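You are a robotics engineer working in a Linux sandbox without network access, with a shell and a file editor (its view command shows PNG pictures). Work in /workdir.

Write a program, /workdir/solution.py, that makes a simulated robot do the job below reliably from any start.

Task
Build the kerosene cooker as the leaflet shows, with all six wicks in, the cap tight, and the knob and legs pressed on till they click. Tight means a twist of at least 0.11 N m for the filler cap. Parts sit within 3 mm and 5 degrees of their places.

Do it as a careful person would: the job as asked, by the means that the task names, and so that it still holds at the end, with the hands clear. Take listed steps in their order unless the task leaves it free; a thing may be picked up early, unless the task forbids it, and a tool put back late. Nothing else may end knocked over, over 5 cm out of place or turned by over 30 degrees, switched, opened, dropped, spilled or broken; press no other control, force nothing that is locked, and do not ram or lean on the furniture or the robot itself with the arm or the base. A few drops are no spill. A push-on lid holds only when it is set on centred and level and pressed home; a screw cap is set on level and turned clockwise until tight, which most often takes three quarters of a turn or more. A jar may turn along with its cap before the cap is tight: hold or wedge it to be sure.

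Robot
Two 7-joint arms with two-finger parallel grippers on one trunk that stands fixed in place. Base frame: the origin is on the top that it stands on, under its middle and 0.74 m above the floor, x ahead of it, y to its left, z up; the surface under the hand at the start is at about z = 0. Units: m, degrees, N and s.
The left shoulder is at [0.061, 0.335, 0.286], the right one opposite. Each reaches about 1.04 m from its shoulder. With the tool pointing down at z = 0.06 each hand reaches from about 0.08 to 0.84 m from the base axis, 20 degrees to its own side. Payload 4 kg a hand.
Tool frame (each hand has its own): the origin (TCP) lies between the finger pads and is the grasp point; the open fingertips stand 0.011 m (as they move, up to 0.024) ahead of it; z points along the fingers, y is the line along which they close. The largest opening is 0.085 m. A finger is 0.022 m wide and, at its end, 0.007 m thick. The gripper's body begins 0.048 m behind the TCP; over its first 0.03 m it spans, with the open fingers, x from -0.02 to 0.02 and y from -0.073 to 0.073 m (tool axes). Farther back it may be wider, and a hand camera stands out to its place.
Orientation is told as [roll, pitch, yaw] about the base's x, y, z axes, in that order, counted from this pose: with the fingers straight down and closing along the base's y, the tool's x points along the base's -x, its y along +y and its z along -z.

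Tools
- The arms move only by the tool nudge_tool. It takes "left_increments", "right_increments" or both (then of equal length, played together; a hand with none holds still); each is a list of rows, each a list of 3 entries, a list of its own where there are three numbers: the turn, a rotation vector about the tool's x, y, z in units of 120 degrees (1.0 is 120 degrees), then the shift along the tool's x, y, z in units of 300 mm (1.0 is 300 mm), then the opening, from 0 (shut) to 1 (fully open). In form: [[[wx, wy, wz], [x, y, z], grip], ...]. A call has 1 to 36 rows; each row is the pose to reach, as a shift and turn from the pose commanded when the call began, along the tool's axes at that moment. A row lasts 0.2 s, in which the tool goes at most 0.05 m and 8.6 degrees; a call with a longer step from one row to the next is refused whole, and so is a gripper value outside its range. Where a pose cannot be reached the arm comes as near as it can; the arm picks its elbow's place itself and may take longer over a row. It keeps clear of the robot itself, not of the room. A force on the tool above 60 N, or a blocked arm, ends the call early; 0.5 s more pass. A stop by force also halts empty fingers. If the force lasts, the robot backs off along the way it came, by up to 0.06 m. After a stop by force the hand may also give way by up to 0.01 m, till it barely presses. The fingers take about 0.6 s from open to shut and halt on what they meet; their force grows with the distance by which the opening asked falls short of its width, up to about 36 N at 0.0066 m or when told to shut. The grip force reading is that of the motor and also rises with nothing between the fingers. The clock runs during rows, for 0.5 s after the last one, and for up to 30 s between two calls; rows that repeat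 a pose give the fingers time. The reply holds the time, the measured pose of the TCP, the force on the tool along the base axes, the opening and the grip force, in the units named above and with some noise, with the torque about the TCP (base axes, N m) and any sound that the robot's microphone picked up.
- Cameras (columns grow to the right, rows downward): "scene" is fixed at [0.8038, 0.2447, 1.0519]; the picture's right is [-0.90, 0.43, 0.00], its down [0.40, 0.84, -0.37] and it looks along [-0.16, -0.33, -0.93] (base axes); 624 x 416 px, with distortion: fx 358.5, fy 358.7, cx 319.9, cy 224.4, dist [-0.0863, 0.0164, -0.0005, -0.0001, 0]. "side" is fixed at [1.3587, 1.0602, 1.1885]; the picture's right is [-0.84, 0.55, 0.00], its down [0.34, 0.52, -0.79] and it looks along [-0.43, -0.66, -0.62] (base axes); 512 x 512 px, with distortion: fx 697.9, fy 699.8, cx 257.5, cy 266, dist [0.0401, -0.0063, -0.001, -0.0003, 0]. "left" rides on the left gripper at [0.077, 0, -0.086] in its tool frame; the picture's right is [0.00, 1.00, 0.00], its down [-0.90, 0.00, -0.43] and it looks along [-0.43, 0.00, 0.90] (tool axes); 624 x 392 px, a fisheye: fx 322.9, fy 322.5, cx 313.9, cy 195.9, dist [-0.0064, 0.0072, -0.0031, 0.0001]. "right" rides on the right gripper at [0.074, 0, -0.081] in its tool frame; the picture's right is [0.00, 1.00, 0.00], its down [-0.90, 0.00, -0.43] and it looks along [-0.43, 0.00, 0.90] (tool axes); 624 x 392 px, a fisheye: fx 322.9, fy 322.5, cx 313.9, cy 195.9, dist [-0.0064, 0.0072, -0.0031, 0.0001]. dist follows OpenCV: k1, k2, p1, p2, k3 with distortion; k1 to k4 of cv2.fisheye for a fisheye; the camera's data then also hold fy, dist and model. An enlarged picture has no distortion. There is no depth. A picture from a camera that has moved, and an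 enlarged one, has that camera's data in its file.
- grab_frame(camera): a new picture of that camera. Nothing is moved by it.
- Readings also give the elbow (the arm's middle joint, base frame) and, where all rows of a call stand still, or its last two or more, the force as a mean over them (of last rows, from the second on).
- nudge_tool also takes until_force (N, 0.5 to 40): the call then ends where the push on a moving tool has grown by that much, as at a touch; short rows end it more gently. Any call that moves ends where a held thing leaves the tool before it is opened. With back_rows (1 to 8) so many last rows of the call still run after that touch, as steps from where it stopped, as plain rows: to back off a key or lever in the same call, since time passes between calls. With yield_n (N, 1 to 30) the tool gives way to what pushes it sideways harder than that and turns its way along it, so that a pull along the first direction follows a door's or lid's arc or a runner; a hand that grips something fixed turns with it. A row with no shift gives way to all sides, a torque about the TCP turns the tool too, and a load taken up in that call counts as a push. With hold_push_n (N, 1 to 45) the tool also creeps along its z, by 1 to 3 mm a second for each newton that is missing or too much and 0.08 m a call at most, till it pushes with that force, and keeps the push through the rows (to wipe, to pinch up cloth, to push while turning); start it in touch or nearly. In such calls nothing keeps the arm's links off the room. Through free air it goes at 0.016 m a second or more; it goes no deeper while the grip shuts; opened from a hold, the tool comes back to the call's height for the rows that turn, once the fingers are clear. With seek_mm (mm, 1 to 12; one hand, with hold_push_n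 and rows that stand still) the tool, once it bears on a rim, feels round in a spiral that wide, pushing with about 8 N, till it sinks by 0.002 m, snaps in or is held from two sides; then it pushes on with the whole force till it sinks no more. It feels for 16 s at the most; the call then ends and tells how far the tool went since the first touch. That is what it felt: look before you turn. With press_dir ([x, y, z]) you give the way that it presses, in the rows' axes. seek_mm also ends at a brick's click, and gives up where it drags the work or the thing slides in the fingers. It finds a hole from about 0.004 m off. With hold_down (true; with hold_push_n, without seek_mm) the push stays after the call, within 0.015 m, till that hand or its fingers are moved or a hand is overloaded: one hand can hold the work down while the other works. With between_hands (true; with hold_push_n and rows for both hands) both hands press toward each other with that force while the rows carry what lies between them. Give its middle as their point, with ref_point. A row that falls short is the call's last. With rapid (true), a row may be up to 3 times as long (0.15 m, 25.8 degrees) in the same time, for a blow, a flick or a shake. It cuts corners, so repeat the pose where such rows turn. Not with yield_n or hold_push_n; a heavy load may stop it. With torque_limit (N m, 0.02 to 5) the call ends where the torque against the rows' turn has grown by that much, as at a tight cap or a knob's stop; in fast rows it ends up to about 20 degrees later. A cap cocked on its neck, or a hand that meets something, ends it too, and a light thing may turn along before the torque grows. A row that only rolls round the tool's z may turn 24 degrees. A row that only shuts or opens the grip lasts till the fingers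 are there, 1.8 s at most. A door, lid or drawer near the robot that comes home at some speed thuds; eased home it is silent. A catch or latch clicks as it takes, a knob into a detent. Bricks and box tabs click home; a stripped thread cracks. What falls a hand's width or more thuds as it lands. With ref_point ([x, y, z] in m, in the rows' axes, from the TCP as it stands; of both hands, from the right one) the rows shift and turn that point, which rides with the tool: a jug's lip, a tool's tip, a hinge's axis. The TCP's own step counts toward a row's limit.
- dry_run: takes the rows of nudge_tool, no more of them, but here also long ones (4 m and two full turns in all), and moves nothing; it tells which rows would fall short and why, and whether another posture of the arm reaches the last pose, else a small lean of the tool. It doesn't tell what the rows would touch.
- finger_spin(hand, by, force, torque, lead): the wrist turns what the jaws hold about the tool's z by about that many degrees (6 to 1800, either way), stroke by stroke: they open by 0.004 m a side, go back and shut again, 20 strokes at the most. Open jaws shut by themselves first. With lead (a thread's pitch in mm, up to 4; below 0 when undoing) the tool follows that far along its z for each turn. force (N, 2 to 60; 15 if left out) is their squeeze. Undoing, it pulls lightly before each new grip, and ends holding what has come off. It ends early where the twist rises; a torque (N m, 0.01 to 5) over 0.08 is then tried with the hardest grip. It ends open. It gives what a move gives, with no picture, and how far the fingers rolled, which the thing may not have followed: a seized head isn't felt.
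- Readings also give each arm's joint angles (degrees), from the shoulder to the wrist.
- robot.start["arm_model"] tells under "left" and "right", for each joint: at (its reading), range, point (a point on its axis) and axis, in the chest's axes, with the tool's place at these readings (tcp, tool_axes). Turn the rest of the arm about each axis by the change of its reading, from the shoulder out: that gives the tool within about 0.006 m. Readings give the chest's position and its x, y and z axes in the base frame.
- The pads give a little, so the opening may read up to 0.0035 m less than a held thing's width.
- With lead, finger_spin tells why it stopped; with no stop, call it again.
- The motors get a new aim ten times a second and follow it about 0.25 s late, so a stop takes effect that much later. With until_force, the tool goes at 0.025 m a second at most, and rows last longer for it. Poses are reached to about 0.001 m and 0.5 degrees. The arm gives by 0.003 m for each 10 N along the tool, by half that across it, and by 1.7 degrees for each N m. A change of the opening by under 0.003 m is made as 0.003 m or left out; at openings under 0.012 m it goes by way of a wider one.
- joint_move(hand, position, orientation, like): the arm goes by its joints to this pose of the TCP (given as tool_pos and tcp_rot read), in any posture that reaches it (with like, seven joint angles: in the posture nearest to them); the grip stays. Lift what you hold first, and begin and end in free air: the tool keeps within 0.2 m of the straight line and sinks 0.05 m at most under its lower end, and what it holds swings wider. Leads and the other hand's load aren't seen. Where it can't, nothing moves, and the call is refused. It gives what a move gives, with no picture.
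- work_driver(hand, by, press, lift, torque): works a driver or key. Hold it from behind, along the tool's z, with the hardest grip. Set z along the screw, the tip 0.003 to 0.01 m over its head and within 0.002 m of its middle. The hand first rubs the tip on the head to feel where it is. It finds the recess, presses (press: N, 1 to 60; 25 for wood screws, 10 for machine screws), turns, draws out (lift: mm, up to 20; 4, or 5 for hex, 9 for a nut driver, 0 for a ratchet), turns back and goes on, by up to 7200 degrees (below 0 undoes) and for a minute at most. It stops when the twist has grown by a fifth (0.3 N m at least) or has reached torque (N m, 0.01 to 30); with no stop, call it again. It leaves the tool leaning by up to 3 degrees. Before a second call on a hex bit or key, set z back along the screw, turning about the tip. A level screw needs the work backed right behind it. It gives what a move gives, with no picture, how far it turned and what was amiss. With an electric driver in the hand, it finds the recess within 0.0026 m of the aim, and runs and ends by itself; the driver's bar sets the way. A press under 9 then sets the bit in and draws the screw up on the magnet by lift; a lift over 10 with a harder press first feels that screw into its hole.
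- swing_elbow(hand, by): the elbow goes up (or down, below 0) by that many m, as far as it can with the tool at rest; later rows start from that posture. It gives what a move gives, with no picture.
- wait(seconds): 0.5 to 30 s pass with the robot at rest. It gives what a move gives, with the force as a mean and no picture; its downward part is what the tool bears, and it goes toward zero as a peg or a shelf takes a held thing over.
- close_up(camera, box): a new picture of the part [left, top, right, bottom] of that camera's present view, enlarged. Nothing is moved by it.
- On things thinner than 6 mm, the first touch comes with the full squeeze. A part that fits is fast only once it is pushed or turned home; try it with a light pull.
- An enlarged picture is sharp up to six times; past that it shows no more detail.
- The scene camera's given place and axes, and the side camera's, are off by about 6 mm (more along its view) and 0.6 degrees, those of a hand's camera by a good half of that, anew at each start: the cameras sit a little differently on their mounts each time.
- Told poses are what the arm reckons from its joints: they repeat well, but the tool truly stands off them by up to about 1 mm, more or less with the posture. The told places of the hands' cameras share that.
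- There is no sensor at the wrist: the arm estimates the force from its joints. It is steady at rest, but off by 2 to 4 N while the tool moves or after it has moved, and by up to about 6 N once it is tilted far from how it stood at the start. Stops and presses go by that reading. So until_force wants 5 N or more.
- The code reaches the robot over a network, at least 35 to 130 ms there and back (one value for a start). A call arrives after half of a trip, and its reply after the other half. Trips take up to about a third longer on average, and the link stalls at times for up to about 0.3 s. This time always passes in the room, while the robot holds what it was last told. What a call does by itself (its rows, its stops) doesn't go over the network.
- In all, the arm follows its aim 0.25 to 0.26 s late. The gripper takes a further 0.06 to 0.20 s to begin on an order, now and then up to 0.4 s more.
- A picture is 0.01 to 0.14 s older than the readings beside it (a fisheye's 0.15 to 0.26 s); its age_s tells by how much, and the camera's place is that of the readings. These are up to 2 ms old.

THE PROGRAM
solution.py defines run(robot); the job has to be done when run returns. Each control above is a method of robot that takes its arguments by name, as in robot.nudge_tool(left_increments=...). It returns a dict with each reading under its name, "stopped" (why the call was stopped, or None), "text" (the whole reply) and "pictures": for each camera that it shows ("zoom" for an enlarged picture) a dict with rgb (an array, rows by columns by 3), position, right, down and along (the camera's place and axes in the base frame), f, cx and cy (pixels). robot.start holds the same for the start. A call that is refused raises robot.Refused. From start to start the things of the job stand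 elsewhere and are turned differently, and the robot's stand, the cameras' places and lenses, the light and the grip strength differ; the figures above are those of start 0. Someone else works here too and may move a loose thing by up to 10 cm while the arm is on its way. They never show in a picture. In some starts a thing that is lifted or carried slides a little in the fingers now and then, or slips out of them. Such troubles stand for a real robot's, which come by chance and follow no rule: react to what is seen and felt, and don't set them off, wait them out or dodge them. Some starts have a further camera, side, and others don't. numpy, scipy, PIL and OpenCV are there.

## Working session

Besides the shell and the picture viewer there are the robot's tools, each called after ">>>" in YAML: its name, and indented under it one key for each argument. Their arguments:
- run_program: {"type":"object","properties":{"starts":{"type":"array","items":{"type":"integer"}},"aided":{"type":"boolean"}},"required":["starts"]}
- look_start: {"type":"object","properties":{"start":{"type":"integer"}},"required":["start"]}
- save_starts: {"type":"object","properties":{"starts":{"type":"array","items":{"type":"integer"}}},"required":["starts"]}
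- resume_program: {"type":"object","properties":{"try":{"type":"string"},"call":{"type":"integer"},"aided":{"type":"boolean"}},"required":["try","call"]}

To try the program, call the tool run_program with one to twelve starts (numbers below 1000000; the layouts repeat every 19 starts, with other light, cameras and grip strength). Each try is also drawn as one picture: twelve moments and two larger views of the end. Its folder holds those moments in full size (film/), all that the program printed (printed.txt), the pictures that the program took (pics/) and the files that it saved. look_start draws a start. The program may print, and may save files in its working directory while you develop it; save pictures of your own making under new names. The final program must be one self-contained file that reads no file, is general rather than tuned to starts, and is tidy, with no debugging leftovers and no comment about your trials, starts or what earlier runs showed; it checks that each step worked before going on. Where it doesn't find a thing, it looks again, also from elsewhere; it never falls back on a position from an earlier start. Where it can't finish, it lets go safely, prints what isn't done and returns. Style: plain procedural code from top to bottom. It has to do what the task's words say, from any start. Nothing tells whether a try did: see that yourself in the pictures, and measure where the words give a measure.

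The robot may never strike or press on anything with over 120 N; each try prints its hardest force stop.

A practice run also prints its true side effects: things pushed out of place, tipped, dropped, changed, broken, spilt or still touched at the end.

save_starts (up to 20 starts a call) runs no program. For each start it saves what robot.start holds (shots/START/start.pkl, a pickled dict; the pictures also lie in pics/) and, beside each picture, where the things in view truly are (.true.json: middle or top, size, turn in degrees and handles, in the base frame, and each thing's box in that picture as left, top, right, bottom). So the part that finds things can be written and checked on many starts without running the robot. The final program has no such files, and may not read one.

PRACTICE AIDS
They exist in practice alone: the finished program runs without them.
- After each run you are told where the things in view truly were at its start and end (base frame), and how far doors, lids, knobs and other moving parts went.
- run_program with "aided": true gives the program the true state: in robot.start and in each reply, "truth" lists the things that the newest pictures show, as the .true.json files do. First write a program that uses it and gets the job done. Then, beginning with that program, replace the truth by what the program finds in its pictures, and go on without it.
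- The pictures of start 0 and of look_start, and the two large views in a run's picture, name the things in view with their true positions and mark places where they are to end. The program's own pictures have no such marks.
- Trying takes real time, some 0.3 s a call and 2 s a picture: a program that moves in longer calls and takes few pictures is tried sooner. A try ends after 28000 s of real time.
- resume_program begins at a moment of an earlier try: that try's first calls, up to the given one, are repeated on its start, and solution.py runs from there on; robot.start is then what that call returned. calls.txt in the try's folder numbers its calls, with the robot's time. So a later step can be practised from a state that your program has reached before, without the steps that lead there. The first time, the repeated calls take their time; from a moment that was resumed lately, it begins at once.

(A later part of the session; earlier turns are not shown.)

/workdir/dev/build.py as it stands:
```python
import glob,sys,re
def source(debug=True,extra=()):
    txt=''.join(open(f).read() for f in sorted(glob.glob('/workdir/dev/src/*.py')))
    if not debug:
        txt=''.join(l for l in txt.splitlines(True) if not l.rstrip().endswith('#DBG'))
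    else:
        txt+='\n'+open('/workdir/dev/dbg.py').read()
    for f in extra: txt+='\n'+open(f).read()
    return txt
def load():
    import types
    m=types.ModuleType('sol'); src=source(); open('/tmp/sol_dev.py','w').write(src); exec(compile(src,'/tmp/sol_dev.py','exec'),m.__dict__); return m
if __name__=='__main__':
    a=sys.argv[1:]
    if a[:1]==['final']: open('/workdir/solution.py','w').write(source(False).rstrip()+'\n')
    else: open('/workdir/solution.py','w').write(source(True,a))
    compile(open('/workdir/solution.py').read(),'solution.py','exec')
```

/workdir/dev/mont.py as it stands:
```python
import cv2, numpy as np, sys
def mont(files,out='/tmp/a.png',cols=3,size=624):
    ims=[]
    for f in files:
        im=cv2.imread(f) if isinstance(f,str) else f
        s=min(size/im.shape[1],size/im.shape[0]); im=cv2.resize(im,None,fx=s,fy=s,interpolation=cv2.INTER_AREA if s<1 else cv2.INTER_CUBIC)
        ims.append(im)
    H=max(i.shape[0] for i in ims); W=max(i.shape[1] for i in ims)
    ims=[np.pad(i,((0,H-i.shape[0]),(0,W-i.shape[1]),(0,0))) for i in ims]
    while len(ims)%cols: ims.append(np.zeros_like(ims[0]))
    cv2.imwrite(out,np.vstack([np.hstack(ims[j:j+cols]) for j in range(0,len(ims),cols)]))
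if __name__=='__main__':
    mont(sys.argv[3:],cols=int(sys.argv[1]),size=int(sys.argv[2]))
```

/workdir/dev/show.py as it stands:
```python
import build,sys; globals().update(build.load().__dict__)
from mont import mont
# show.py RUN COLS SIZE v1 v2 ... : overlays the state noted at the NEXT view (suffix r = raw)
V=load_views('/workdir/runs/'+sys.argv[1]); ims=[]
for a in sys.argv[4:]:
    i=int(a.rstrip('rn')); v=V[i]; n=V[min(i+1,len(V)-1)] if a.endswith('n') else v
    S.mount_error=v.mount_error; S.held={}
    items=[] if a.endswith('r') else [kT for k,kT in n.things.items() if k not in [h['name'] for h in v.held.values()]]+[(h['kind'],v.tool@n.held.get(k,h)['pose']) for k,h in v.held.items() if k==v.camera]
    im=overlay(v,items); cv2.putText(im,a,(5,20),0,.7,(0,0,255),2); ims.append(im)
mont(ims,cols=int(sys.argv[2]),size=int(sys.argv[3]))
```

```bash
cd /workdir; awk '$1>=178 && $1<=195' runs/021_start19/trace.txt | cut -c1-360; cd dev; python3 show.py 021_start19 3 520 51 52 53 54 55 57n
```

```text
178 t432.3 nudge_tool right n1 {} p[ 534.8 -252.3  130.6] rot[0.4, -0.3, -148.8] F[-1.2, -1.1, -0.9] M[0.15, -0.2, 0.03] w16.8 g0 j7 25 sw -4 []
179 t435.5 nudge_tool right n13 {'until_force': 10} p[ 534.9 -251.    85.5] rot[0.1, 0.1, -148.2] F[-0.1, -0.8, 0.4] M[-0.04, 0.05, 0.1] w16.8 g0 j7 26 sw -3 []
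180 t437.2 nudge_tool right n4 {} p[ 534.9 -251.1   85.4] rot[0.0, 0.1, -148.2] F[0.0, -0.7, 0.7] M[-0.06, 0.06, 0.09] w4.1 g24 j7 26 sw -3 []
181 t438.6 nudge_tool right n4 {} p[ 534.4 -251.1  116.1] rot[0.0, 0.2, -148.2] F[0.9, -0.3, -0.5] M[0.11, 0.1, -0.15] w4.1 g24 j7 26 sw -3 []
182 t442.1 nudge_tool right n13 {} p[561.6 -41.5 226.4] rot[0.0, -0.1, -110.5] F[-1.2, -3.4, 1.5] M[0.09, -0.28, -0.1] w3.6 g22 j7 38 sw 3 []
185 t444.0 nudge_tool right n2 {} p[561.1 -41.  217.7] rot[-0.1, 0.2, -109.9] F[1.1, -1.9, 2.2] M[-0.09, -0.03, 0.24] w3.6 g23 j7 39 sw 3 []
186 t446.3 nudge_tool right n29 {'until_force': 10} p[561.5 -39.8 198.8] rot[0.3, 0.0, -109.8] F[-0.2, -1.7, 0.6] M[0.07, -0.2, -0.07] w4.3 g24 j7 38 sw 3 ["stopped in row 9 (right hand): the force on the tool changed by as much as was asked; the commanded pose now lies on the row's line, as far along as the tool got"]
187 t448.1 nudge_tool right n6 {} p[561.3 -41.1 225.7] rot[-0.2, 0.0, -110.3] F[-0.5, -2.3, -1.4] M[0.28, -0.2, -0.16] w3.6 g22 j7 38 sw 3 []
188 t449.1 nudge_tool right n2 {} p[561.2 -41.1 226.1] rot[-0.2, 0.0, -110.3] F[-0.9, -1.9, -1.2] M[0.23, -0.27, -0.12] w3.6 g23 j7 38 sw 3 []
191 t450.9 nudge_tool right n2 {} p[560.6 -41.7 217.6] rot[-0.3, 0.6, -109.8] F[0.2, -1.3, -1.5] M[0.25, 0.0, 0.04] w3.6 g22 j7 39 sw 3 []
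192 t452.9 nudge_tool right n25 {'until_force': 10} p[562.1 -41.8 201.1] rot[0.1, -0.2, -110.2] F[1.2, -4.2, 0.8] M[0.11, 0.18, -0.16] w3.6 g23 j7 38 sw 3 ["stopped in row 8 (right hand): the force on the tool changed by as much as was asked; the commanded pose now lies on the row's line, as far along as the tool got"]
193 t456.4 nudge_tool right n20 {} p[560.8 -40.1 157.9] rot[-0.4, 0.2, -110.1] F[1.2, -1.9, -0.7] M[0.26, 0.14, 0.13] w0.0 g22 j7 38 sw 3 ['stopped in row 16 (right hand): the held thing left the tool; the commanded pose is now the measured one']
194 t477.4 nudge_tool right n2 {'hold_push_n': 5, 'seek_mm': 4, 'press_dir': [-0.00349065141522361, 0.006981217765734762, 0.9999695385116512]} p[558.  -44.2 114.1] rot[0.7, 0.0, -106.7] F[-0.2, -2.5, 5.0] M[0.25, -0.19, -0.07] w0.0 g22 j7 40 sw 4 ['the right tool went since the first touch: [-0.0028, -0.0045, -0.0012]']
195 t480.2 nudge_tool right n10 {} p[ 599.2 -200.8  192.1] rot[0.0, 30.1, -90.1] F[-0.1, -1.9, 0.1] M[0.08, 0.1, -0.12] w0.0 g22 j7 94 sw 18 []
```

View /tmp/a.png

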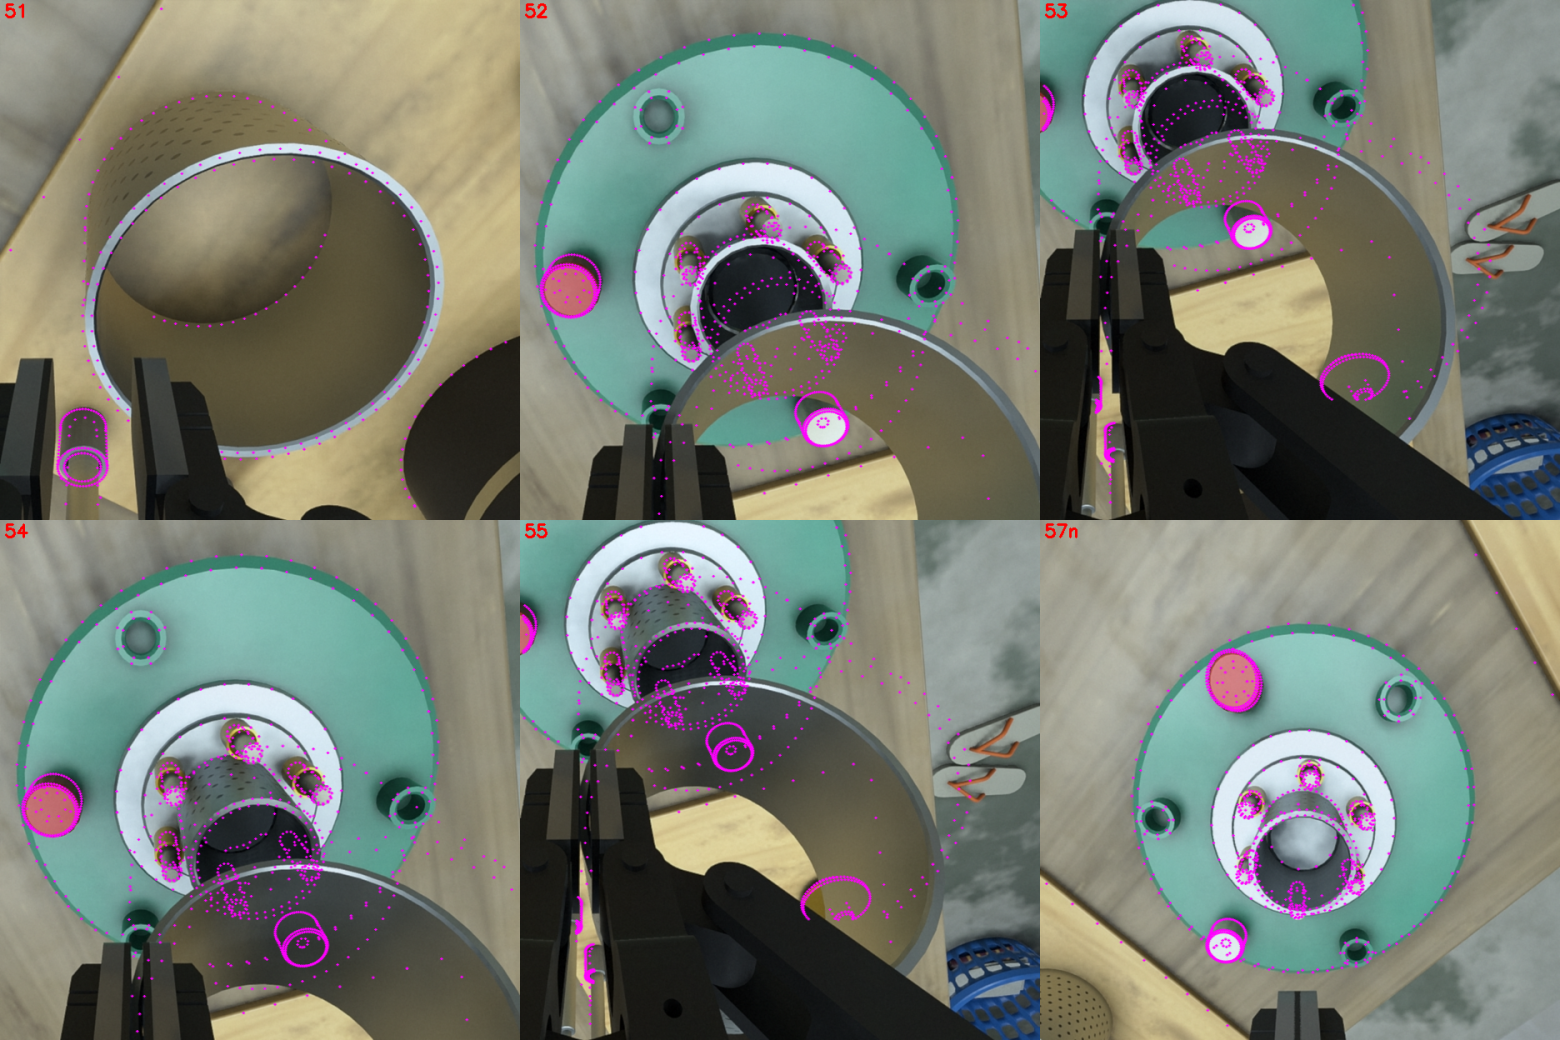

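```bash
cd /workdir/dev; cat src/70_grips.py src/60_find.py
```

```text
# ---------------------------------------------------------------- choosing a grip

def pinch(place, lean, thickness, reach=0.0, release=7.0, makeshift=0.0):
    """A grip whose fingertips stand reach mm beyond a place on a thing, leaning about the closing line.
    A makeshift one costs that much more, and only serves to move the thing to a better spot."""
    tool = place @ turn_y(lean) @ DOWN @ pose(UP * (reach * MM - finger_tip(thickness * MM)))
    return SimpleNamespace(tool=tool, lean=lean, thickness=thickness * MM, release=(thickness + release) * MM,
                           cost=min(abs(lean), 33) / 18 + makeshift, mounts=not makeshift)


def safe_reach(radius, lean):
    """How far leaning fingertips may reach past the axis of a thing that lies on its side."""
    cos, sin = np.abs(polar(1, lean))
    return min((radius - 1.5 - 11 * cos) / sin, 6)


def round_grips(radius, low, steep_low=None):
    """Grips across a round thing that keep the fingers above the height low. The steep ones also
    keep them off the table when the thing lies on its side."""
    grips = []
    for lean in (0, 15, -15, 28, -28) + ((50, 56, 61) + ((-33, -40) if radius > 10 else ()) if steep_low else ()):
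        cos, sin = polar(1, abs(lean))
        steep = abs(lean) > 30
        reach = safe_reach(radius, lean) if steep else min(radius / 3, 4)
        height = (steep_low if steep else low) + reach * cos + 11 * sin
        grips.append(pinch(pose(UP * height * MM), lean, 2 * radius, reach))
    return grips


def side_grips(radius, height, shares=(0.5,)):
    """Makeshift grips across a thing that lies on its side, at these shares of its length."""
    return [pinch(pose(UP * height * share * MM), side * lean, 2 * radius, safe_reach(radius, lean),
                  makeshift=0.1 + abs(lean - 90) / 40 + 2 * abs(share - 0.5))
            for share in shares for lean in (90, 75, 105, 61, 119) for side in (1, -1)]


def end_grips(length):
    """Makeshift grips of a short rod by its two ends, in the middle or at a corner of the pads."""
    across = pose(UP * length / 2 * MM) @ turn_by((np.pi / 2, 0, 0))
    return [pinch(across @ pose((aside * MM, 0, 0)), 0, length, 2, makeshift=3) for aside in (0, 8.5, -8.5)]


def both_ends(grips, height):
    turned = [SimpleNamespace(**vars(grip)) for grip in grips]
    for grip in turned:
        grip.tool, grip.mounts = pose(UP * height * MM) @ turn_y(180) @ grip.tool, False
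    return grips + turned


def wall_grips(radius, low, thickness, turns, release):
    return [pinch(pose(np.array([radius, 0, low + 11 * np.sin(np.radians(abs(lean)))]) * MM) @ turn_z(turn),
                  lean, thickness, release=release) for turn in turns for lean in (0, 12, -12, 22, -22, 33, -33)]


GRIPS = {"cap": both_ends(round_grips(13.1, 2.6, 2.2), 17) + side_grips(13.1, 17),
         "knob": both_ends(round_grips(11.4, 2.6, 2.2), 18) + side_grips(11.4, 18),
         "wick": round_grips(4, 25, 23) + side_grips(4, 40, (0.5, 0.1, 0.9)) + end_grips(40),
         "leg": round_grips(6, 80, 56) + side_grips(6, 108, (0.5, 0.3, 0.7, 0.08, 0.92)),
         "small sleeve": round_grips(24.3, 44, 25) + side_grips(24.3, 65, (0.5, 0.2, 0.8)),
         "spreader": round_grips(7.5, 12.5) + [pinch(pose(UP * (13.3 + polar(11, abs(lean))[1]) * MM), lean, 15, 2.5)
                                               for lean in (40, -40, 52, -52)],
         "wide sleeve": wall_grips(44.3, 52, 4, (90, -90), 4.5),
         "shield": wall_grips(58.2, 84, 3.7, (90, -90), 7), "ring": wall_grips(47, 7, 6, (0, 180), 7)}
HOVER = 0.055


def spins_of(kind):
    return [turn_z(a) for a in range(0, 360, 120 if kind == "ring" else 15)]


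def keep_spin(kind, old, new):
    """The pose new, spun about its own axis to lie as close as it can to old."""
    if kind == "ring":
        return min((new @ spin for spin in spins_of(kind)), key=lambda T: turn_between(T, old))
    M = new[:3, :3].T @ old[:3, :3]
    return new @ turn_z(heading([M[0, 0] + M[1, 1], M[1, 0] - M[0, 1]]))


def level_sideways(kind, T):
    """The same pose of a round thing, spun about its axis till its y axis is level."""
    if kind == "ring":
        return T
    return pose(T[:3, 3]) @ turn_z(heading(T[:3, 2])) @ turn_y(tilt_of(T))


def usable(hand, tools, width, cloud, above, watch=None):
    """Those tool poses that the hand can come down to from above, as (cost, pose, joints).
    From up there its camera should see the point watch."""
    options = []
    near = cloud[np.linalg.norm(cloud[:, :2] - tools[0][:2, 3], axis=1) < 0.45]
    for T in tools:
        joints = posture(hand, T) if abs(T[2, 1]) < 0.2 and T[2, 2] < -0.45 else None
        high = None if joints is None else posture(hand, shifted(T, UP * above))
        if high is None:
            continue
        gap, floor = hand_clearance(T, width, near)
        if gap < 1.2 * MM or floor < 0.8 * MM or arm_clearance(hand, joints, cloud) < 0.015:
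            continue
        if lift_needed(T, hand_boxes(width), near[near[:, 2] > T[2, 3] - 0.01], 0.7 * MM) > 0:
            continue
        cost = max(strain(joints), strain(high)) + 2.5 * max(0, 1 - gap / 0.008) ** 2 + 4 * abs(T[2, 1])
        cost += 2 * sum(np.linalg.norm((T - U)[:3, 3]) < 0.008 and turn_between(T, U) < 20 for U in S.shunned)
        if watch is not None:
            eye = apply(T, S.mount[hand][:3, 3]) + UP * above
            cost += 3 * np.mean([np.any([behind_solids(apply(inverse(U), watch + grid((0, 0), 0.008, 0.008)),
                                                       apply(inverse(U), eye), SHAPES[kind].solids, 0)
                                         for kind, U in S.things.values() if kind in ("shield", "wide sleeve", "tank")],
                                        axis=0)])
        options.append((cost, T, joints))
    return options


def plan_move(name, T, goals, grips, above, watch=None):
    """The easiest way to take a thing from the pose T to one of the goals, or None."""
    kind, cloud, best = S.things[name][0], obstacles([name]), None
    ends = [T, end_for_end(kind, T)] if kind == "wick" else [T]
    starts = [level_sideways(kind, end) @ spin for end in ends for spin in spins_of(kind)]
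    for hand in sorted(HANDS, key=lambda hand: np.linalg.norm(S.shoulder[hand] - T[:3, 3])):
        now = joints_of(hand)
        for grip in sorted(grips, key=lambda grip: grip.cost):
            if best and grip.cost + 0.5 > best.cost:
                break
            for room in (0.013, 0.007):
                width = min(grip.thickness + room, OPEN)
                picks = usable(hand, [start @ grip.tool for start in starts], width, cloud, HOVER)
                if picks:
                    break
            places = picks and usable(hand, [goal @ grip.tool for goal in goals], grip.release, cloud, above, watch)
            for pick_cost, pick, first in picks:
                for place_cost, place, last in places:
                    cost = (grip.cost + pick_cost + place_cost + 100 * (0.013 - room)
                            + (np.abs(first - now).max() + np.abs(last - first).max()) / 200)
                    if not best or cost < best.cost:
                        best = SimpleNamespace(cost=cost, hand=hand, grip=grip, width=width, pick=pick, place=place,
                                               start=pick @ inverse(grip.tool), goal=place @ inverse(grip.tool))
    return best


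# ---------------------------------------------------------------- finding the parts

CAN_LIE = ("cap", "knob", "wick", "leg", "small sleeve", "wide sleeve", "shield")
CAN_FLIP = ("cap", "knob", "spreader", "ring")


def others_than(*names):
    carried = [held.name for held in S.held.values()]
    return [(kind, T) for name, (kind, T) in S.things.items()
            if name not in names and name not in carried and len(SHAPES[kind].solids)]


def stance_at(kind, toward, tilt):
    """A pose with the thing's middle at the origin."""
    return turn_z(toward) @ turn_y(tilt) @ pose(-UP * SHAPES[kind].height / 2)


def level_ways(kind, spots, turn_step):
    """The ways a thing can rest on a level floor over these spots, as (stances, spots, penalty):
    upright, upside down and on its side."""
    form, ways = SHAPES[kind], []
    levels = np.array([floor_under(spots, 0.004), floor_under(spots, -0.004)])
    for level in np.unique(levels):
        floor = spots[(levels == level).any(axis=0)] + UP * level
        ways.append(([stance_at(kind, 0, 0)], floor + UP * form.height / 2, 0))
        if kind in CAN_FLIP:
            ways.append(([stance_at(kind, 0, 180)], floor + UP * form.height / 2, 0.02 if kind in CAN_LIE else 0.12))
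        if kind in CAN_LIE:
            ways.append(([stance_at(kind, a, 90) for a in np.arange(0, 360, turn_step)], floor + UP * form.radius, 0.02))
    return ways


def height_map(name, spots, reach, cell):
    """How high all but one thing stand around the spots, as an image, and each spot's index in it."""
    low, high = spots.min(axis=0), spots.max(axis=0)
    cells = grid((low + high) / 2, (high - low).max() / 2 + reach + 2 * cell, cell)
    count = round(np.sqrt(len(cells)))
    heights, cloud = floor_under(cells).astype(np.float32), obstacles([name], posts=False)
    cloud = cloud[((cloud > cells[0]) & (cloud < cells[-1]))[:, :2].all(axis=1)]
    index = [np.round((points - cells[0]) / cell).astype(int) @ (1, count, 0) for points in (cloud, spots)]
    np.maximum.at(heights, index[0], cloud[:, 2])
    return cv2.morphologyEx(heights.reshape(count, count), cv2.MORPH_CLOSE, np.ones((3, 3))), index[1]


def leaning_ways(name, kind, spots, turn_step):
    """The ways a thing can rest on edges and on other things: let down on them at each tilt, it
    stays at those tilts at which its middle comes lowest."""
    form, cell = SHAPES[kind], 0.003
    heights, index = height_map(name, spots, size_of(kind), cell)
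    window = np.ones((2 * int(size_of(kind) / cell) + 1,) * 2)
    uneven = cv2.morphologyEx(heights, cv2.MORPH_GRADIENT, window).ravel()[index] > 0.004
    spots, index = spots[uneven], index[uneven]
    surface = surface_points(kind, min(form.radius, 0.012))
    tilts = np.linspace(-180, 180, 4 * round(90 / max(turn_step / 2, 4)), endpoint=False)
    ways = [([], [], penalty) for penalty in (0.03, 0.05, 0.04 if kind in CAN_LIE else 0.13)]
    for toward in np.arange(0, 180, turn_step) if len(spots) else ():
        stances, lifts = [stance_at(kind, toward, tilt) for tilt in tilts], []
        for stance in stances:
            points = apply(stance, surface)
            points = points[points[:, 2].argsort()]
            under, lowest = np.unique(np.round(points / cell).astype(int) @ (1, len(heights), 0), return_index=True)
            lifts.append((heights.ravel()[under[:, None] + index] - points[lowest, 2:].astype(np.float32)).max(axis=0))
        stable = np.less(lifts, np.minimum(np.roll(lifts, 1, axis=0), np.roll(lifts, -1, axis=0)))
        for tilt, stance, lift, stays in zip(np.abs(tilts), stances, lifts, stable):
            if tilt % 90 == 0:
                stays &= lift > floor_under(spots) + (form.radius if tilt == 90 else form.height / 2) + 0.003
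            if stays.any() and (tilt <= 90 or kind in CAN_FLIP):
                way = ways[int(tilt / 90 + 0.5)]
                way[0].append(stance)
                way[1].append(spots[stays] + UP * lift[stays, None])
    return [way for way in ways if way[0]]


def overlap(kind, T, others):
    """The share of a thing in this pose that would lie inside other things."""
    core = apply(T, [(x + dx, y + dy, z) for inner, outer, z0, z1, x, y in SHAPES[kind].solids
                     for z in np.linspace(z0, z1, int((z1 - z0) / 0.005) + 3)[1:-1]
                     for dx, dy, _ in around((inner + outer) / 2, z, int(outer / MM) + 1)])
    inside = np.zeros(len(core), bool)
    for other, U in others:
        inner, outer, z0, z1, x, y = SHAPES[other].solids.T[:, :, None]
        px, py, pz = apply(inverse(U), core).T
        away = np.hypot(px - x, py - y)
        inside |= ((away >= inner) & (away < outer) & (pz > z0) & (pz < z1)).any(axis=0)
    return inside.mean()


def onto_streak(T, views):
    """Slides a lying leg along its own line, either way round, till body and pin cover its blue streak."""
    across, along = np.meshgrid(np.arange(-7, 8), np.arange(-25, 147))
    points = apply(level_sideways("leg", T), np.dstack([0 * along, across, along]) * MM) + UP * 2 * MM
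    strip = sum(np.log(sample(view.rgb, project(view, points))[..., 0] + 10) for view in views)
    strip = strip - strip[:, [0, -1]].mean(axis=1, keepdims=True)
    strip = np.clip(strip / max(np.median(strip[:, 7]), 0.01), 0, 1) - 0.5
    covers = [(rows[k + 2:k + 107, 3:12].sum() + rows[k + 107:k + 120, 5:10].sum(), U @ pose(UP * (k - 25) * MM))
              for rows, U in ((strip, T), (strip[::-1], end_for_end("leg", T))) for k in range(51)]
    note("pin", round(max(c for c, _ in covers[:51])), round(max(c for c, _ in covers[51:])))  #DBG
    return max(covers, key=lambda cover: cover[0])[1]


def fit_flat(name, kind, T, views, slack):
    """Measures a thing that may have been shifted and turned by about slack mm, but not tipped."""
    swing = np.degrees(slack * MM / max(SHAPES[kind].radius, SHAPES[kind].height / 2))
    return fit(kind, T, views, (slack, slack, 0.15, 0.15, 0.15, swing), pose(middle_of(kind, T)), others_than(name),
               slack / 2.5 * MM)


def refit(name, kind, T, views, slack=3.0):
    """Measures a resting thing anew, starting from a pose that is right to about slack mm. A tipped
    one is taken to stand on its lowest point, unless that is well off the floor."""
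    look, blue_views = as_seen(kind, T, views)
    if look != kind:
        T = onto_streak(fit_flat(name, kind, T, views, slack)[0], blue_views)
    form, others, fits = SHAPES[kind], others_than(name), []
    swing = np.degrees(slack * MM / max(form.radius, form.height / 2))
    pivot = pose(middle_of(kind, T)) @ turn_z(heading(T[:3, 2]))
    level = min(tilt_of(T) % 90, -tilt_of(T) % 90) < 1.5
    if level and apply(T, SURFACES[kind])[:, 2].min() < floor_under(pivot[:3, 3], 0.005) + 0.002:
        return fit_flat(name, kind, T, views, slack)
    for over in (0, -1, 1, -2, 2):
        start = pivot @ turn_y(over * min(swing + 1, 6)) @ inverse(pivot) @ T
        foot = min(apply(start, SURFACES[kind]), key=lambda point: point[2])
        gap = min((foot[2] - floor_under(foot, margin) for margin in (-0.003, 0.003)), key=abs)
        down = UP * gap * (abs(gap) < 0.005)
        spread = (slack, slack, 0.3 if abs(gap) < 0.005 else slack, swing, swing, swing)
        U, share = fit(kind, shifted(start, -down), views, spread, pose(foot - down, pivot[:3, :3]), others,
                       slack / 2.5 * MM)
        fits.append((U, share - 0.005 * abs(over)))
    return max(fits, key=lambda found: found[1])


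def shade_of(kind, T, views, others):
    """How well a thing in this pose shows its colour, from 0 to 1. White tells nothing on the bright burner."""
    kind, views = as_seen(kind, T, views)
    colour, points, shades = SHAPES[kind].colour, apply(T, SHAPES[kind].face), []
    for view in views if colour and (colour != "white" or floor_under(T[:3, 3]) <= BOARD_TOP) else ():
        pixels = project(view, points[in_sight(view, points, others)])
        shades += list(sample(colour_field(view, colour), pixels[None])[0]) if len(pixels) else []
    return np.mean(shades) if shades else 0.5


def best_ways(name, kind, views, spots, step, count=1, most=1.0):
    """The best rough (score, penalty, pose) matches for each way of resting whose penalty is not
    over most, best first."""
    form, rough = SHAPES[kind], []
    turns = np.clip(round(3 * max(form.radius, form.height / 2) / step), 12, 36 if form.radius > 0.01 else 90)
    ways = level_ways(kind, spots, 360 / turns) + (leaning_ways(name, kind, spots, 360 / turns) if most > 0.02 else [])
    for stances, places, penalty in [way for way in ways if way[2] <= most]:
        for score, T in best_matches("ring band" if kind == "ring" else kind, views, stances, places, step, count, 0.02):
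            if kind == "ring":
                score, T = best_matches(kind, views, [T @ turn_z(a) for a in range(0, 120, 2)],
                                        grid((0, 0), step, step / 2), step)[0]
            rough.append((score - penalty - min(overlap(kind, T, others_than(name)), 0.3), penalty, T))
    return sorted(rough, key=lambda match: -match[0])


def settle_on(name, kind, views, near, reach, step):
    """Tries every way of resting close to a point. Returns the best score and pose."""
    others, found = others_than(name), []
    rough = best_ways(name, kind, views, grid(near, reach, step), step)
    for first, penalty, T in [match for match in rough[:4] if match[0] > 0.6 * rough[0][0]] or rough[:1]:
        T, share = refit(name, kind, T, views, 1.5 * step / MM)
        found.append((0.75 * share + 0.25 * first + 0.3 * (shade_of(kind, T, views, others) - 0.7) - penalty
                      - min(2 * overlap(kind, T, others), 0.5), T))
        note("   cand", kind, first, share, shade_of(kind, T, views, others), overlap(kind, T, others), found[-1][0], fmt(T)) if getattr(S, "verbose", 0) else 0  #DBG
    return max(found, key=lambda match: match[0])


def search(name, kind, views, centre, reach, count=3, anywhere=False):
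    """Likely poses of a thing in wide pictures of the table around a point, as (score, pose), best
    first. Unless it may be anywhere, it is taken to stand clear of the other things."""
    form = SHAPES[kind]
    step = np.clip(size_of(kind) / 12, 0.0025, 0.006)
    spots = grid(centre, reach, step)
    for other, T in () if anywhere else others_than(name, "ring"):
        if tilt_of(T) < 45:
            spots = spots[np.linalg.norm((spots - T[:3, 3])[:, :2], axis=1) > SHAPES[other].radius + 0.5 * form.radius]
    places, found = [], []
    for most in (0.02, 1.0):
        rough = best_ways(name, kind, views, spots, step, count, most)
        enough = len(found) + count
        for score, _, T in rough:
            middle = middle_of(kind, T)
            if (score >= min(0.6 * rough[0][0], rough[0][0]) and len(found) < enough
                    and all(np.linalg.norm(middle - other) > 2 * step for other in places)):
                places.append(middle)
                found.append(settle_on(name, kind, views, middle, 3 * step, step / 2))
                if found[-1][0] > 0.65:
                    break
        if max(score for score, _ in found) > 0.5:
            break
    return sorted(found, key=lambda match: -match[0])


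def hole_rows_brightness(T, views):
    """How bright the small sleeve is where its rows of holes should run; they lie nearer its foot."""
    shades = []
    for view in views:
        facing = heading(apply(inverse(T), eye_pose(view)[:3, 3]))
        points = [(*polar(24.45, facing + a), 10.3 + 7 * row) for a in range(-40, 41, 2) for row in range(7)]
        shades.append(np.log(sample(view.rgb, project(view, apply(T, np.array(points) * MM))[None]) + 10).mean())
    return np.mean(shades)


def right_way_round(name, kind, T, views):
    """Turns a thing's pose end for end where its holes or its bore show that it lies the other way."""
    flipped = end_for_end(kind, T)
    if kind == "small sleeve" and tilt_of(T) > 45:
        note("holes", hole_rows_brightness(T, views), hole_rows_brightness(flipped, views))  #DBG
        return min((T, flipped), key=lambda U: hole_rows_brightness(U, views))
    if kind + " bore" not in SHAPES:
        return T
    facing = [(unit(eye_pose(view)[:3, 3] - U[:3, 3]) @ -U[:3, 2], k, view)
              for k, U in enumerate((T, flipped)) for view in views]
    squareness, end, view = max(facing, key=lambda choice: choice[0])
    if squareness < 0.3:
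        return T
    share = fit(kind + " bore", (T, flipped)[end], [view], (0.4, 0.4, 0.4, 1, 1, 1), coarse=0.3 * MM)[1]
    note("bore", name, end, share, squareness)  #DBG
    return (T, flipped)[end if share > 0.45 else 1 - end]


def nearest_hand(point):
    return min(HANDS, key=lambda hand: np.linalg.norm(S.shoulder[hand] - point))


def examine(name, kind, near):
    """Looks closely at a thing from two sides. Returns whether it is there, and notes its pose."""
    hand = nearest_hand(near)
    make_way(hand)
    toward = heading(S.shoulder[hand] - near)
    radius = size_of(kind) + 0.02
    views = [look_at(hand, near, radius, 0.19 + radius, aside=polar(0.13, toward + turn)) for turn in (60, -60)]
    score, T = settle_on(name, kind, views, near, 0.016, 0.0016)
    T, share = refit(name, kind, T, views, 1.0)
    note("examine", name, score, share, fmt(T))  #DBG
    there = score + share > 0.72
    if there:
        if kind + " bore" in SHAPES and abs(T[2, 2]) < 0.5:
            aside = max((0.16 * T[:2, 2], -0.16 * T[:2, 2]), key=lambda way: way @ (S.shoulder[hand] - near)[:2])
            views = [look_at(hand, middle_of(kind, T), radius, 0.19 + radius, aside=aside)]
            T = refit(name, kind, T, views, 1.0)[0]
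        S.things[name] = (kind, right_way_round(name, kind, T, views))
    return there


def find(name, kind):
    """Looks for a thing that is not where it was: first around there, then all over the table."""
    S.things.pop(name, None)
    tank, left, right = (S.things[thing][1][:3, 3] for thing in ("tank", "left board", "right board"))
    places = [tank, left, right] + [(board + S.shoulder[hand] * (1, 1, 0)) / 2
                                    for board, hand in ((left, "left"), (right, "right"))]
    last = S.last_seen.get(name, tank) * (1, 1, 0)
    tried = []
    for k, centre in enumerate([last] + sorted(places, key=lambda place: np.linalg.norm(place - last))):
        hand = nearest_hand(centre)
        make_way(hand)
        reach = 0.25 if k else 0.15
        found = []
        with suppress(OutOfSight):
            found = search(name, kind, survey_views(hand, centre, reach), centre, reach, 4, anywhere=True)
        for score, T in found[:3]:
            middle = middle_of(kind, T)
            note("find", name, score, fmt(T))  #DBG
            if score > 0.25 and all(np.linalg.norm(middle - other) > 0.012 for other in tried):
                tried.append(middle)
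                with suppress(OutOfSight):
                    if examine(name, kind, middle):
                        return
    raise Trouble(f"the {name} is nowhere to be seen")


def survey_board(hand, views, row, kinds):
    """Notes where a board, its row of holders and the parts on and around it stand."""
    board = S.things[hand + " board"][1]
    board = best_matches("board", views, [pose(turn=board[:3, :3]) @ turn_z(a) for a in range(-5, 6)],
                         grid(board[:2, 3], 0.04, 0.003), 0.003)[0][1]
    board = fit("board", board, views, (3, 3, 0.1, 0.05, 0.05, 1), coarse=2 * MM)[0]
    S.things[hand + " board"] = ("board", board)
    score, T = best_matches(row + " row", views, [pose(UP * BOARD_TOP, board[:3, :3]) @ turn_z(a) for a in (0, 90)],
                            grid(board[:2, 3], 0.17, 0.002), 0.002)[0]
    T, share = fit(row + " row", T, views, (2, 2, 0.3, 0.1, 0.1, 1.5), coarse=1.2 * MM)
    note(row, score, share, fmt(inverse(board) @ T))  #DBG
    for k, y in enumerate(ROWS[row]):
        place = pose(apply(T, (0, y * MM, 0)) * (1, 1, 0) + UP * BOARD_TOP)
        S.things[f"{row} {k + 1}"], S.things[f"{row} holder {k + 1}"] = (row, place), (row + " holder", place)
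    for kind in kinds:
        score, T = search(kind, kind, views, board[:2, 3], 0.26)[0]
        S.last_seen[kind] = board[:3, 3]
        note(kind, score, fmt(T))  #DBG
        if score > 0.35:
            S.things[kind] = (kind, T)
```

```bash
cd /workdir/dev; cat src/50_survey.py; cat show.py ed.py build.py; cat e9.py
```

```text
# ---------------------------------------------------------------- taking pictures and finding the work

def photograph(camera, point, radius):
    """An enlarged picture of the ball with this radius around a point."""
    lens = S.lens[camera]
    eye = S.mount[camera] if camera == "scene" else tool_pose(camera) @ S.mount[camera]
    local = apply(inverse(eye @ S.mount_error[camera]), point)
    off_axis = np.radians(angle_between(local, UP))
    bend = np.tan if camera == "scene" else float
    size = np.array(lens["rgb"].shape[1::-1])
    centre = np.clip(unit(local[:2]) * lens["f"] * bend(off_axis) + (lens["cx"], lens["cy"]), 20, size - 20)
    half = np.minimum(max(lens["f"] * bend(np.arctan(radius / np.linalg.norm(local))), 40),
                      np.minimum(centre, size - centre))
    box = np.round([*(centre - half), *(centre + half)]).astype(int).tolist()
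    picture = command("close_up", camera=camera, box=box)["pictures"]["zoom"]
    if camera == "scene":
        view = make_view(camera, picture)
    else:
        tool = camera_pose(picture) @ inverse(S.mount[camera])
        tool[:3, 3] = tool_pose(camera)[:3, 3]
        view = make_view(camera, picture, tool, width_of(camera))
    keep_view(view)  #DBG
    return view


def look_pose(hand, point, distance, aside=(0, 0), off_axis=12, yaws=range(0, 360, 15)):
    """A tool pose whose camera looks at a point from about above it, moved aside by (x, y)."""
    cloud, now, choices = obstacles(), joints_of(hand), []
    sight = unit(np.array([*-np.array(aside), -distance])) * distance
    for lean in (0, 15, 30, -15, 45):
        for yaw in yaws:
            T = turn_z(yaw) @ turn_y(lean) @ DOWN
            ray = apply(T @ turn_y(-off_axis), UP * distance)
            T = shifted(T, point - ray - apply(T, S.mount[hand][:3, 3]))
            joints = posture(hand, T)
            if joints is not None:
                cost = angle_between(ray, sight) / 8 + 2 * strain(joints) + np.abs(joints - now).max() / 90
                choices.append((cost, T, joints))
    for _, T, joints in sorted(choices, key=lambda choice: choice[0]):
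        if min(*hand_clearance(T, OPEN, cloud), arm_clearance(hand, joints, cloud)) > 0.02:
            return T
    raise OutOfSight("there is no place to look from")


def look_at(hand, point, radius, distance, **where):
    travel(hand, look_pose(hand, point, distance, **where))
    return photograph(hand, point, radius)


def find_layout(camera):
    """Finds the tank, the two boards and the leaflet in a picture of the whole table."""
    for hand in HANDS:
        go_home(hand)
    ahead = np.array([0.45, 0, 0])
    view = photograph(camera, ahead, 0.7) if camera == "scene" else look_at(camera, ahead, 0.7, 0.55)
    score, tank = best_matches("tank", [view], [np.eye(4)], grid((0.5, 0), 0.36, 0.006), 0.006)[0]
    spots = grid(tank[:2, 3], 0.42, 0.008)
    away = np.linalg.norm(spots - tank[:3, 3], axis=1)
    pairs = []
    for first in best_matches("board", [view], [turn_z(a) for a in range(0, 180, 4)],
                              spots[(away > 0.24) & (away < 0.4)], 0.008, 3, 0.1):
        across = heading(first[1][:3, 3] - tank[:3, 3]) + 90
        pair = [best_matches("board", [view], [turn_z(across + a) for a in range(-24, 25, 2)],
                             grid(near, reach, 0.005), 0.005)[0]
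                for near, reach in ((first[1][:2, 3], 0.03), (2 * tank[:2, 3] - first[1][:2, 3], 0.14))]
        pairs.append((pair[0][0] + pair[1][0], sorted((T for _, T in pair), key=lambda T: -T[1, 3])))
    board_score, boards = max(pairs, key=lambda pair: pair[0])
    ahead = unit(np.cross(boards[0][:3, 3] - boards[1][:3, 3], UP))
    leaflet = best_matches("leaflet", [view], [turn_z(heading(ahead) + a) for a in range(-24, 25, 2)],
                           grid(tank[:3, 3] - 0.21 * ahead, 0.16, 0.008), 0.008)[0]
    note("layout", score, board_score, leaflet[0])  #DBG
    if score < 0.15 or board_score < 0.5:
        raise Trouble("the tank and the boards are not in sight")
    S.things = {"tank": ("tank", tank), "left board": ("board", boards[0]), "right board": ("board", boards[1]),
                "leaflet": ("leaflet", leaflet[1])}


def measure_tank(view, near, reach, yaw_known):
    """The tank's pose as one picture has it, with no trust in the camera's mounting."""
    yaws = np.arange(-6, 7, 3) if yaw_known else np.arange(0, 60, 4)
    rough = best_matches("tank", [view], [pose(turn=near[:3, :3]) @ turn_z(a) for a in yaws],
                         grid(near[:2, 3], reach, 0.003), 0.003)[0][1]
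    fits = [fit("tank", rough @ turn_z(a), [view], (5, 5, 6, 1, 1, 4), coarse=1.6 * MM)
            for a in ([0] if yaw_known else range(0, 360, 60))]
    note("tank", [round(q, 2) for _, q in fits], fmt(max(fits, key=lambda found: found[1])[0]))  #DBG
    return max(fits, key=lambda found: found[1])


def calibrate(hand, yaw_known):
    """Looks at the tank from several sides, which tells how the hand's camera really sits."""
    make_way(hand)
    seen, tank = [], S.things["tank"][1]
    outward = heading(tank[:3, 3] - S.shoulder[hand]) + 180
    side = 1 if joints_of(hand)[6] * JOINT_SIGNS[hand][6] < 0 else -1
    for turn, distance, off_axis in ((105, 0.27, 14), (35, 0.2, 24), (-35, 0.26, 8), (-105, 0.21, 22)):
        view = look_at(hand, apply(tank, UP * 0.06), 0.115 if seen else 0.14, distance, off_axis=off_axis,
                       yaws=[outward + side * turn + a for a in (-10, 0, 10)])
        T, share = measure_tank(view, tank, 0.018 if seen else 0.11, yaw_known or bool(seen))
        if share > 0.5:
            seen.append((view.told, inverse(eye_pose(view)) @ T))
            tank = pose((*T[:2, 3], 0)) @ turn_z(heading(T[:3, 0]))
    if len(seen) < 3:
        raise Trouble("the tank does not show clearly")

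    def unpack(x):
        return pose(x[:3] * MM) @ turn_by(np.radians(x[3:6])), tank @ pose(x[6:9] * MM) @ turn_z(x[9])

    def misfit(x):
        error, T = unpack(x)
        rows = [x[:3] / 5, x[3:6] / 0.6, [x[8] / 0.4]]
        for told, in_camera in seen:
            off = pose(-UP * 0.07) @ inverse(T) @ told @ error @ in_camera @ pose(UP * 0.07)
            rows += [off[:3, 3] / (0.25 * MM), np.degrees(rotvec_of(off)) / 0.1]
        return np.concatenate(rows)

    solved = least_squares(misfit, np.zeros(10))
    S.mount_error[hand], tank = unpack(solved.x)
    S.things["tank"] = ("tank", tank)
    note("calibration", hand, np.round(solved.x, 2), np.round(solved.fun[7:].reshape(-1, 6) * ([.25] * 3 + [.1] * 3), 2).tolist(), fmt(tank))  #DBG


def survey_views(hand, centre, reach=0.26):
    """Two wide pictures of the table around a point, from places some way apart."""
    outward, distance = heading(np.array(centre) - S.shoulder[hand]) + 180, 0.18 + reach
    return [look_at(hand, np.array([*centre[:2], 0.0]), 1.12 * reach, distance, off_axis=9,
                    aside=polar(0.27 * distance, outward + turn)) for turn in (70, -70)]


def set_up(robot):
    S.robot, S.reading = robot, dict(robot.start)
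    S.things, S.held, S.done, S.last_seen, S.shunned = {}, {}, [], {}, []
    S.clicks, S.bumps = 0, 0
    S.opening = {hand: OPEN for hand in HANDS}
    S.shoulder = {hand: np.array([*robot.start["arm_model"][hand]["point"][0][:2], 0])
                  + robot.start["chest position"] for hand in HANDS}
    S.lens = robot.start["pictures"]
    S.mount = {hand: inverse(tool_pose(hand)) @ camera_pose(S.lens[hand]) for hand in HANDS}
    S.mount["scene"] = camera_pose(S.lens["scene"])
    S.mount_error = {camera: np.eye(4) for camera in S.mount}

import build,sys; globals().update(build.load().__dict__)
from mont import mont
# show.py RUN COLS SIZE v1 v2 ... : overlays the state noted at the NEXT view (suffix r = raw)
V=load_views('/workdir/runs/'+sys.argv[1]); ims=[]
for a in sys.argv[4:]:
    i=int(a.rstrip('rn')); v=V[i]; n=V[min(i+1,len(V)-1)] if a.endswith('n') else v
    S.mount_error=v.mount_error; S.held={}
    items=[] if a.endswith('r') else [kT for k,kT in n.things.items() if k not in [h['name'] for h in v.held.values()]]+[(h['kind'],v.tool@n.held.get(k,h)['pose']) for k,h in v.held.items() if k==v.camera]
    im=overlay(v,items); cv2.putText(im,a,(5,20),0,.7,(0,0,255),2); ims.append(im)
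mont(ims,cols=int(sys.argv[2]),size=int(sys.argv[3]))
def sub(f,a,b):
    import glob
    p=glob.glob('/workdir/dev/src/%s*'%f)[0]
    s=open(p).read(); assert s.count(a)==1,(f,a,s.count(a)); open(p,'w').write(s.replace(a,b))
import glob,sys,re
def source(debug=True,extra=()):
    txt=''.join(open(f).read() for f in sorted(glob.glob('/workdir/dev/src/*.py')))
    if not debug:
        txt=''.join(l for l in txt.splitlines(True) if not l.rstrip().endswith('#DBG'))
    else:
        txt+='\n'+open('/workdir/dev/dbg.py').read()
    for f in extra: txt+='\n'+open(f).read()
    return txt
def load():
    import types
    m=types.ModuleType('sol'); src=source(); open('/tmp/sol_dev.py','w').write(src); exec(compile(src,'/tmp/sol_dev.py','exec'),m.__dict__); return m
if __name__=='__main__':
    a=sys.argv[1:]
    if a[:1]==['final']: open('/workdir/solution.py','w').write(source(False).rstrip()+'\n')
    else: open('/workdir/solution.py','w').write(source(True,a))
    compile(open('/workdir/solution.py').read(),'solution.py','exec')
import random as _rnd
_play=play; _D=SimpleNamespace(at=None,rng=None)
def play(hand,path,**options):
    if _D.at is not None and hand in S.held and not options and len(path)>7 and np.linalg.norm((path[-1]-tool_pose(hand))[:2,3])>.05:
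        k=min(int(_D.at*len(path)),len(path)-1,30); _D.at=None
        start=inverse(tool_pose(hand)); rows=[]; w=min(S.held[hand].width+.012,OPEN)
        for i,T in enumerate((path+[path[-1]]*4)[:k+4]):
            st=start@T; rows.append([(np.degrees(rotvec_of(st))/120).tolist(),(st[:3,3]/.3).tolist(),w/OPEN if i>=k else 0])
        note('DROP',S.held[hand].name,k,len(path),fmt(path[k]@S.held[hand].pose))
        reply=command('nudge_tool',**{hand+'_increments':rows}); S.opening[hand]=w
        rise(hand,.04); set_opening(hand,0)
        return dict(reply,stopped='the held thing left the tool')
    return _play(hand,path,**options)
def run(robot):
    set_up(robot); rng=_rnd.Random(str(robot.start['left_tool_pos'])+str(robot.start['pictures']['scene']['f'])+SALT)
    survey()
    for job in STEPS:
        _D.at=rng.uniform(.1,FAR) if rng.random()<CHANCE.get(job.kind,.5) else None
        try: complete(job)
        except Trouble as e:
            print('FAILED',job.name,e); note('FAILED',job.name,e); put_back_loads(); S.bumps=0
    note('end',len(S.done))
def print(*a): note('print:',*a) if 'FAILED' not in a else __builtins__['print'](*a) if isinstance(__builtins__,dict) else __builtins__.print(*a)
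SALT='a'; FAR=1.0; CHANCE={'wick':.35,'leg':.55}
```

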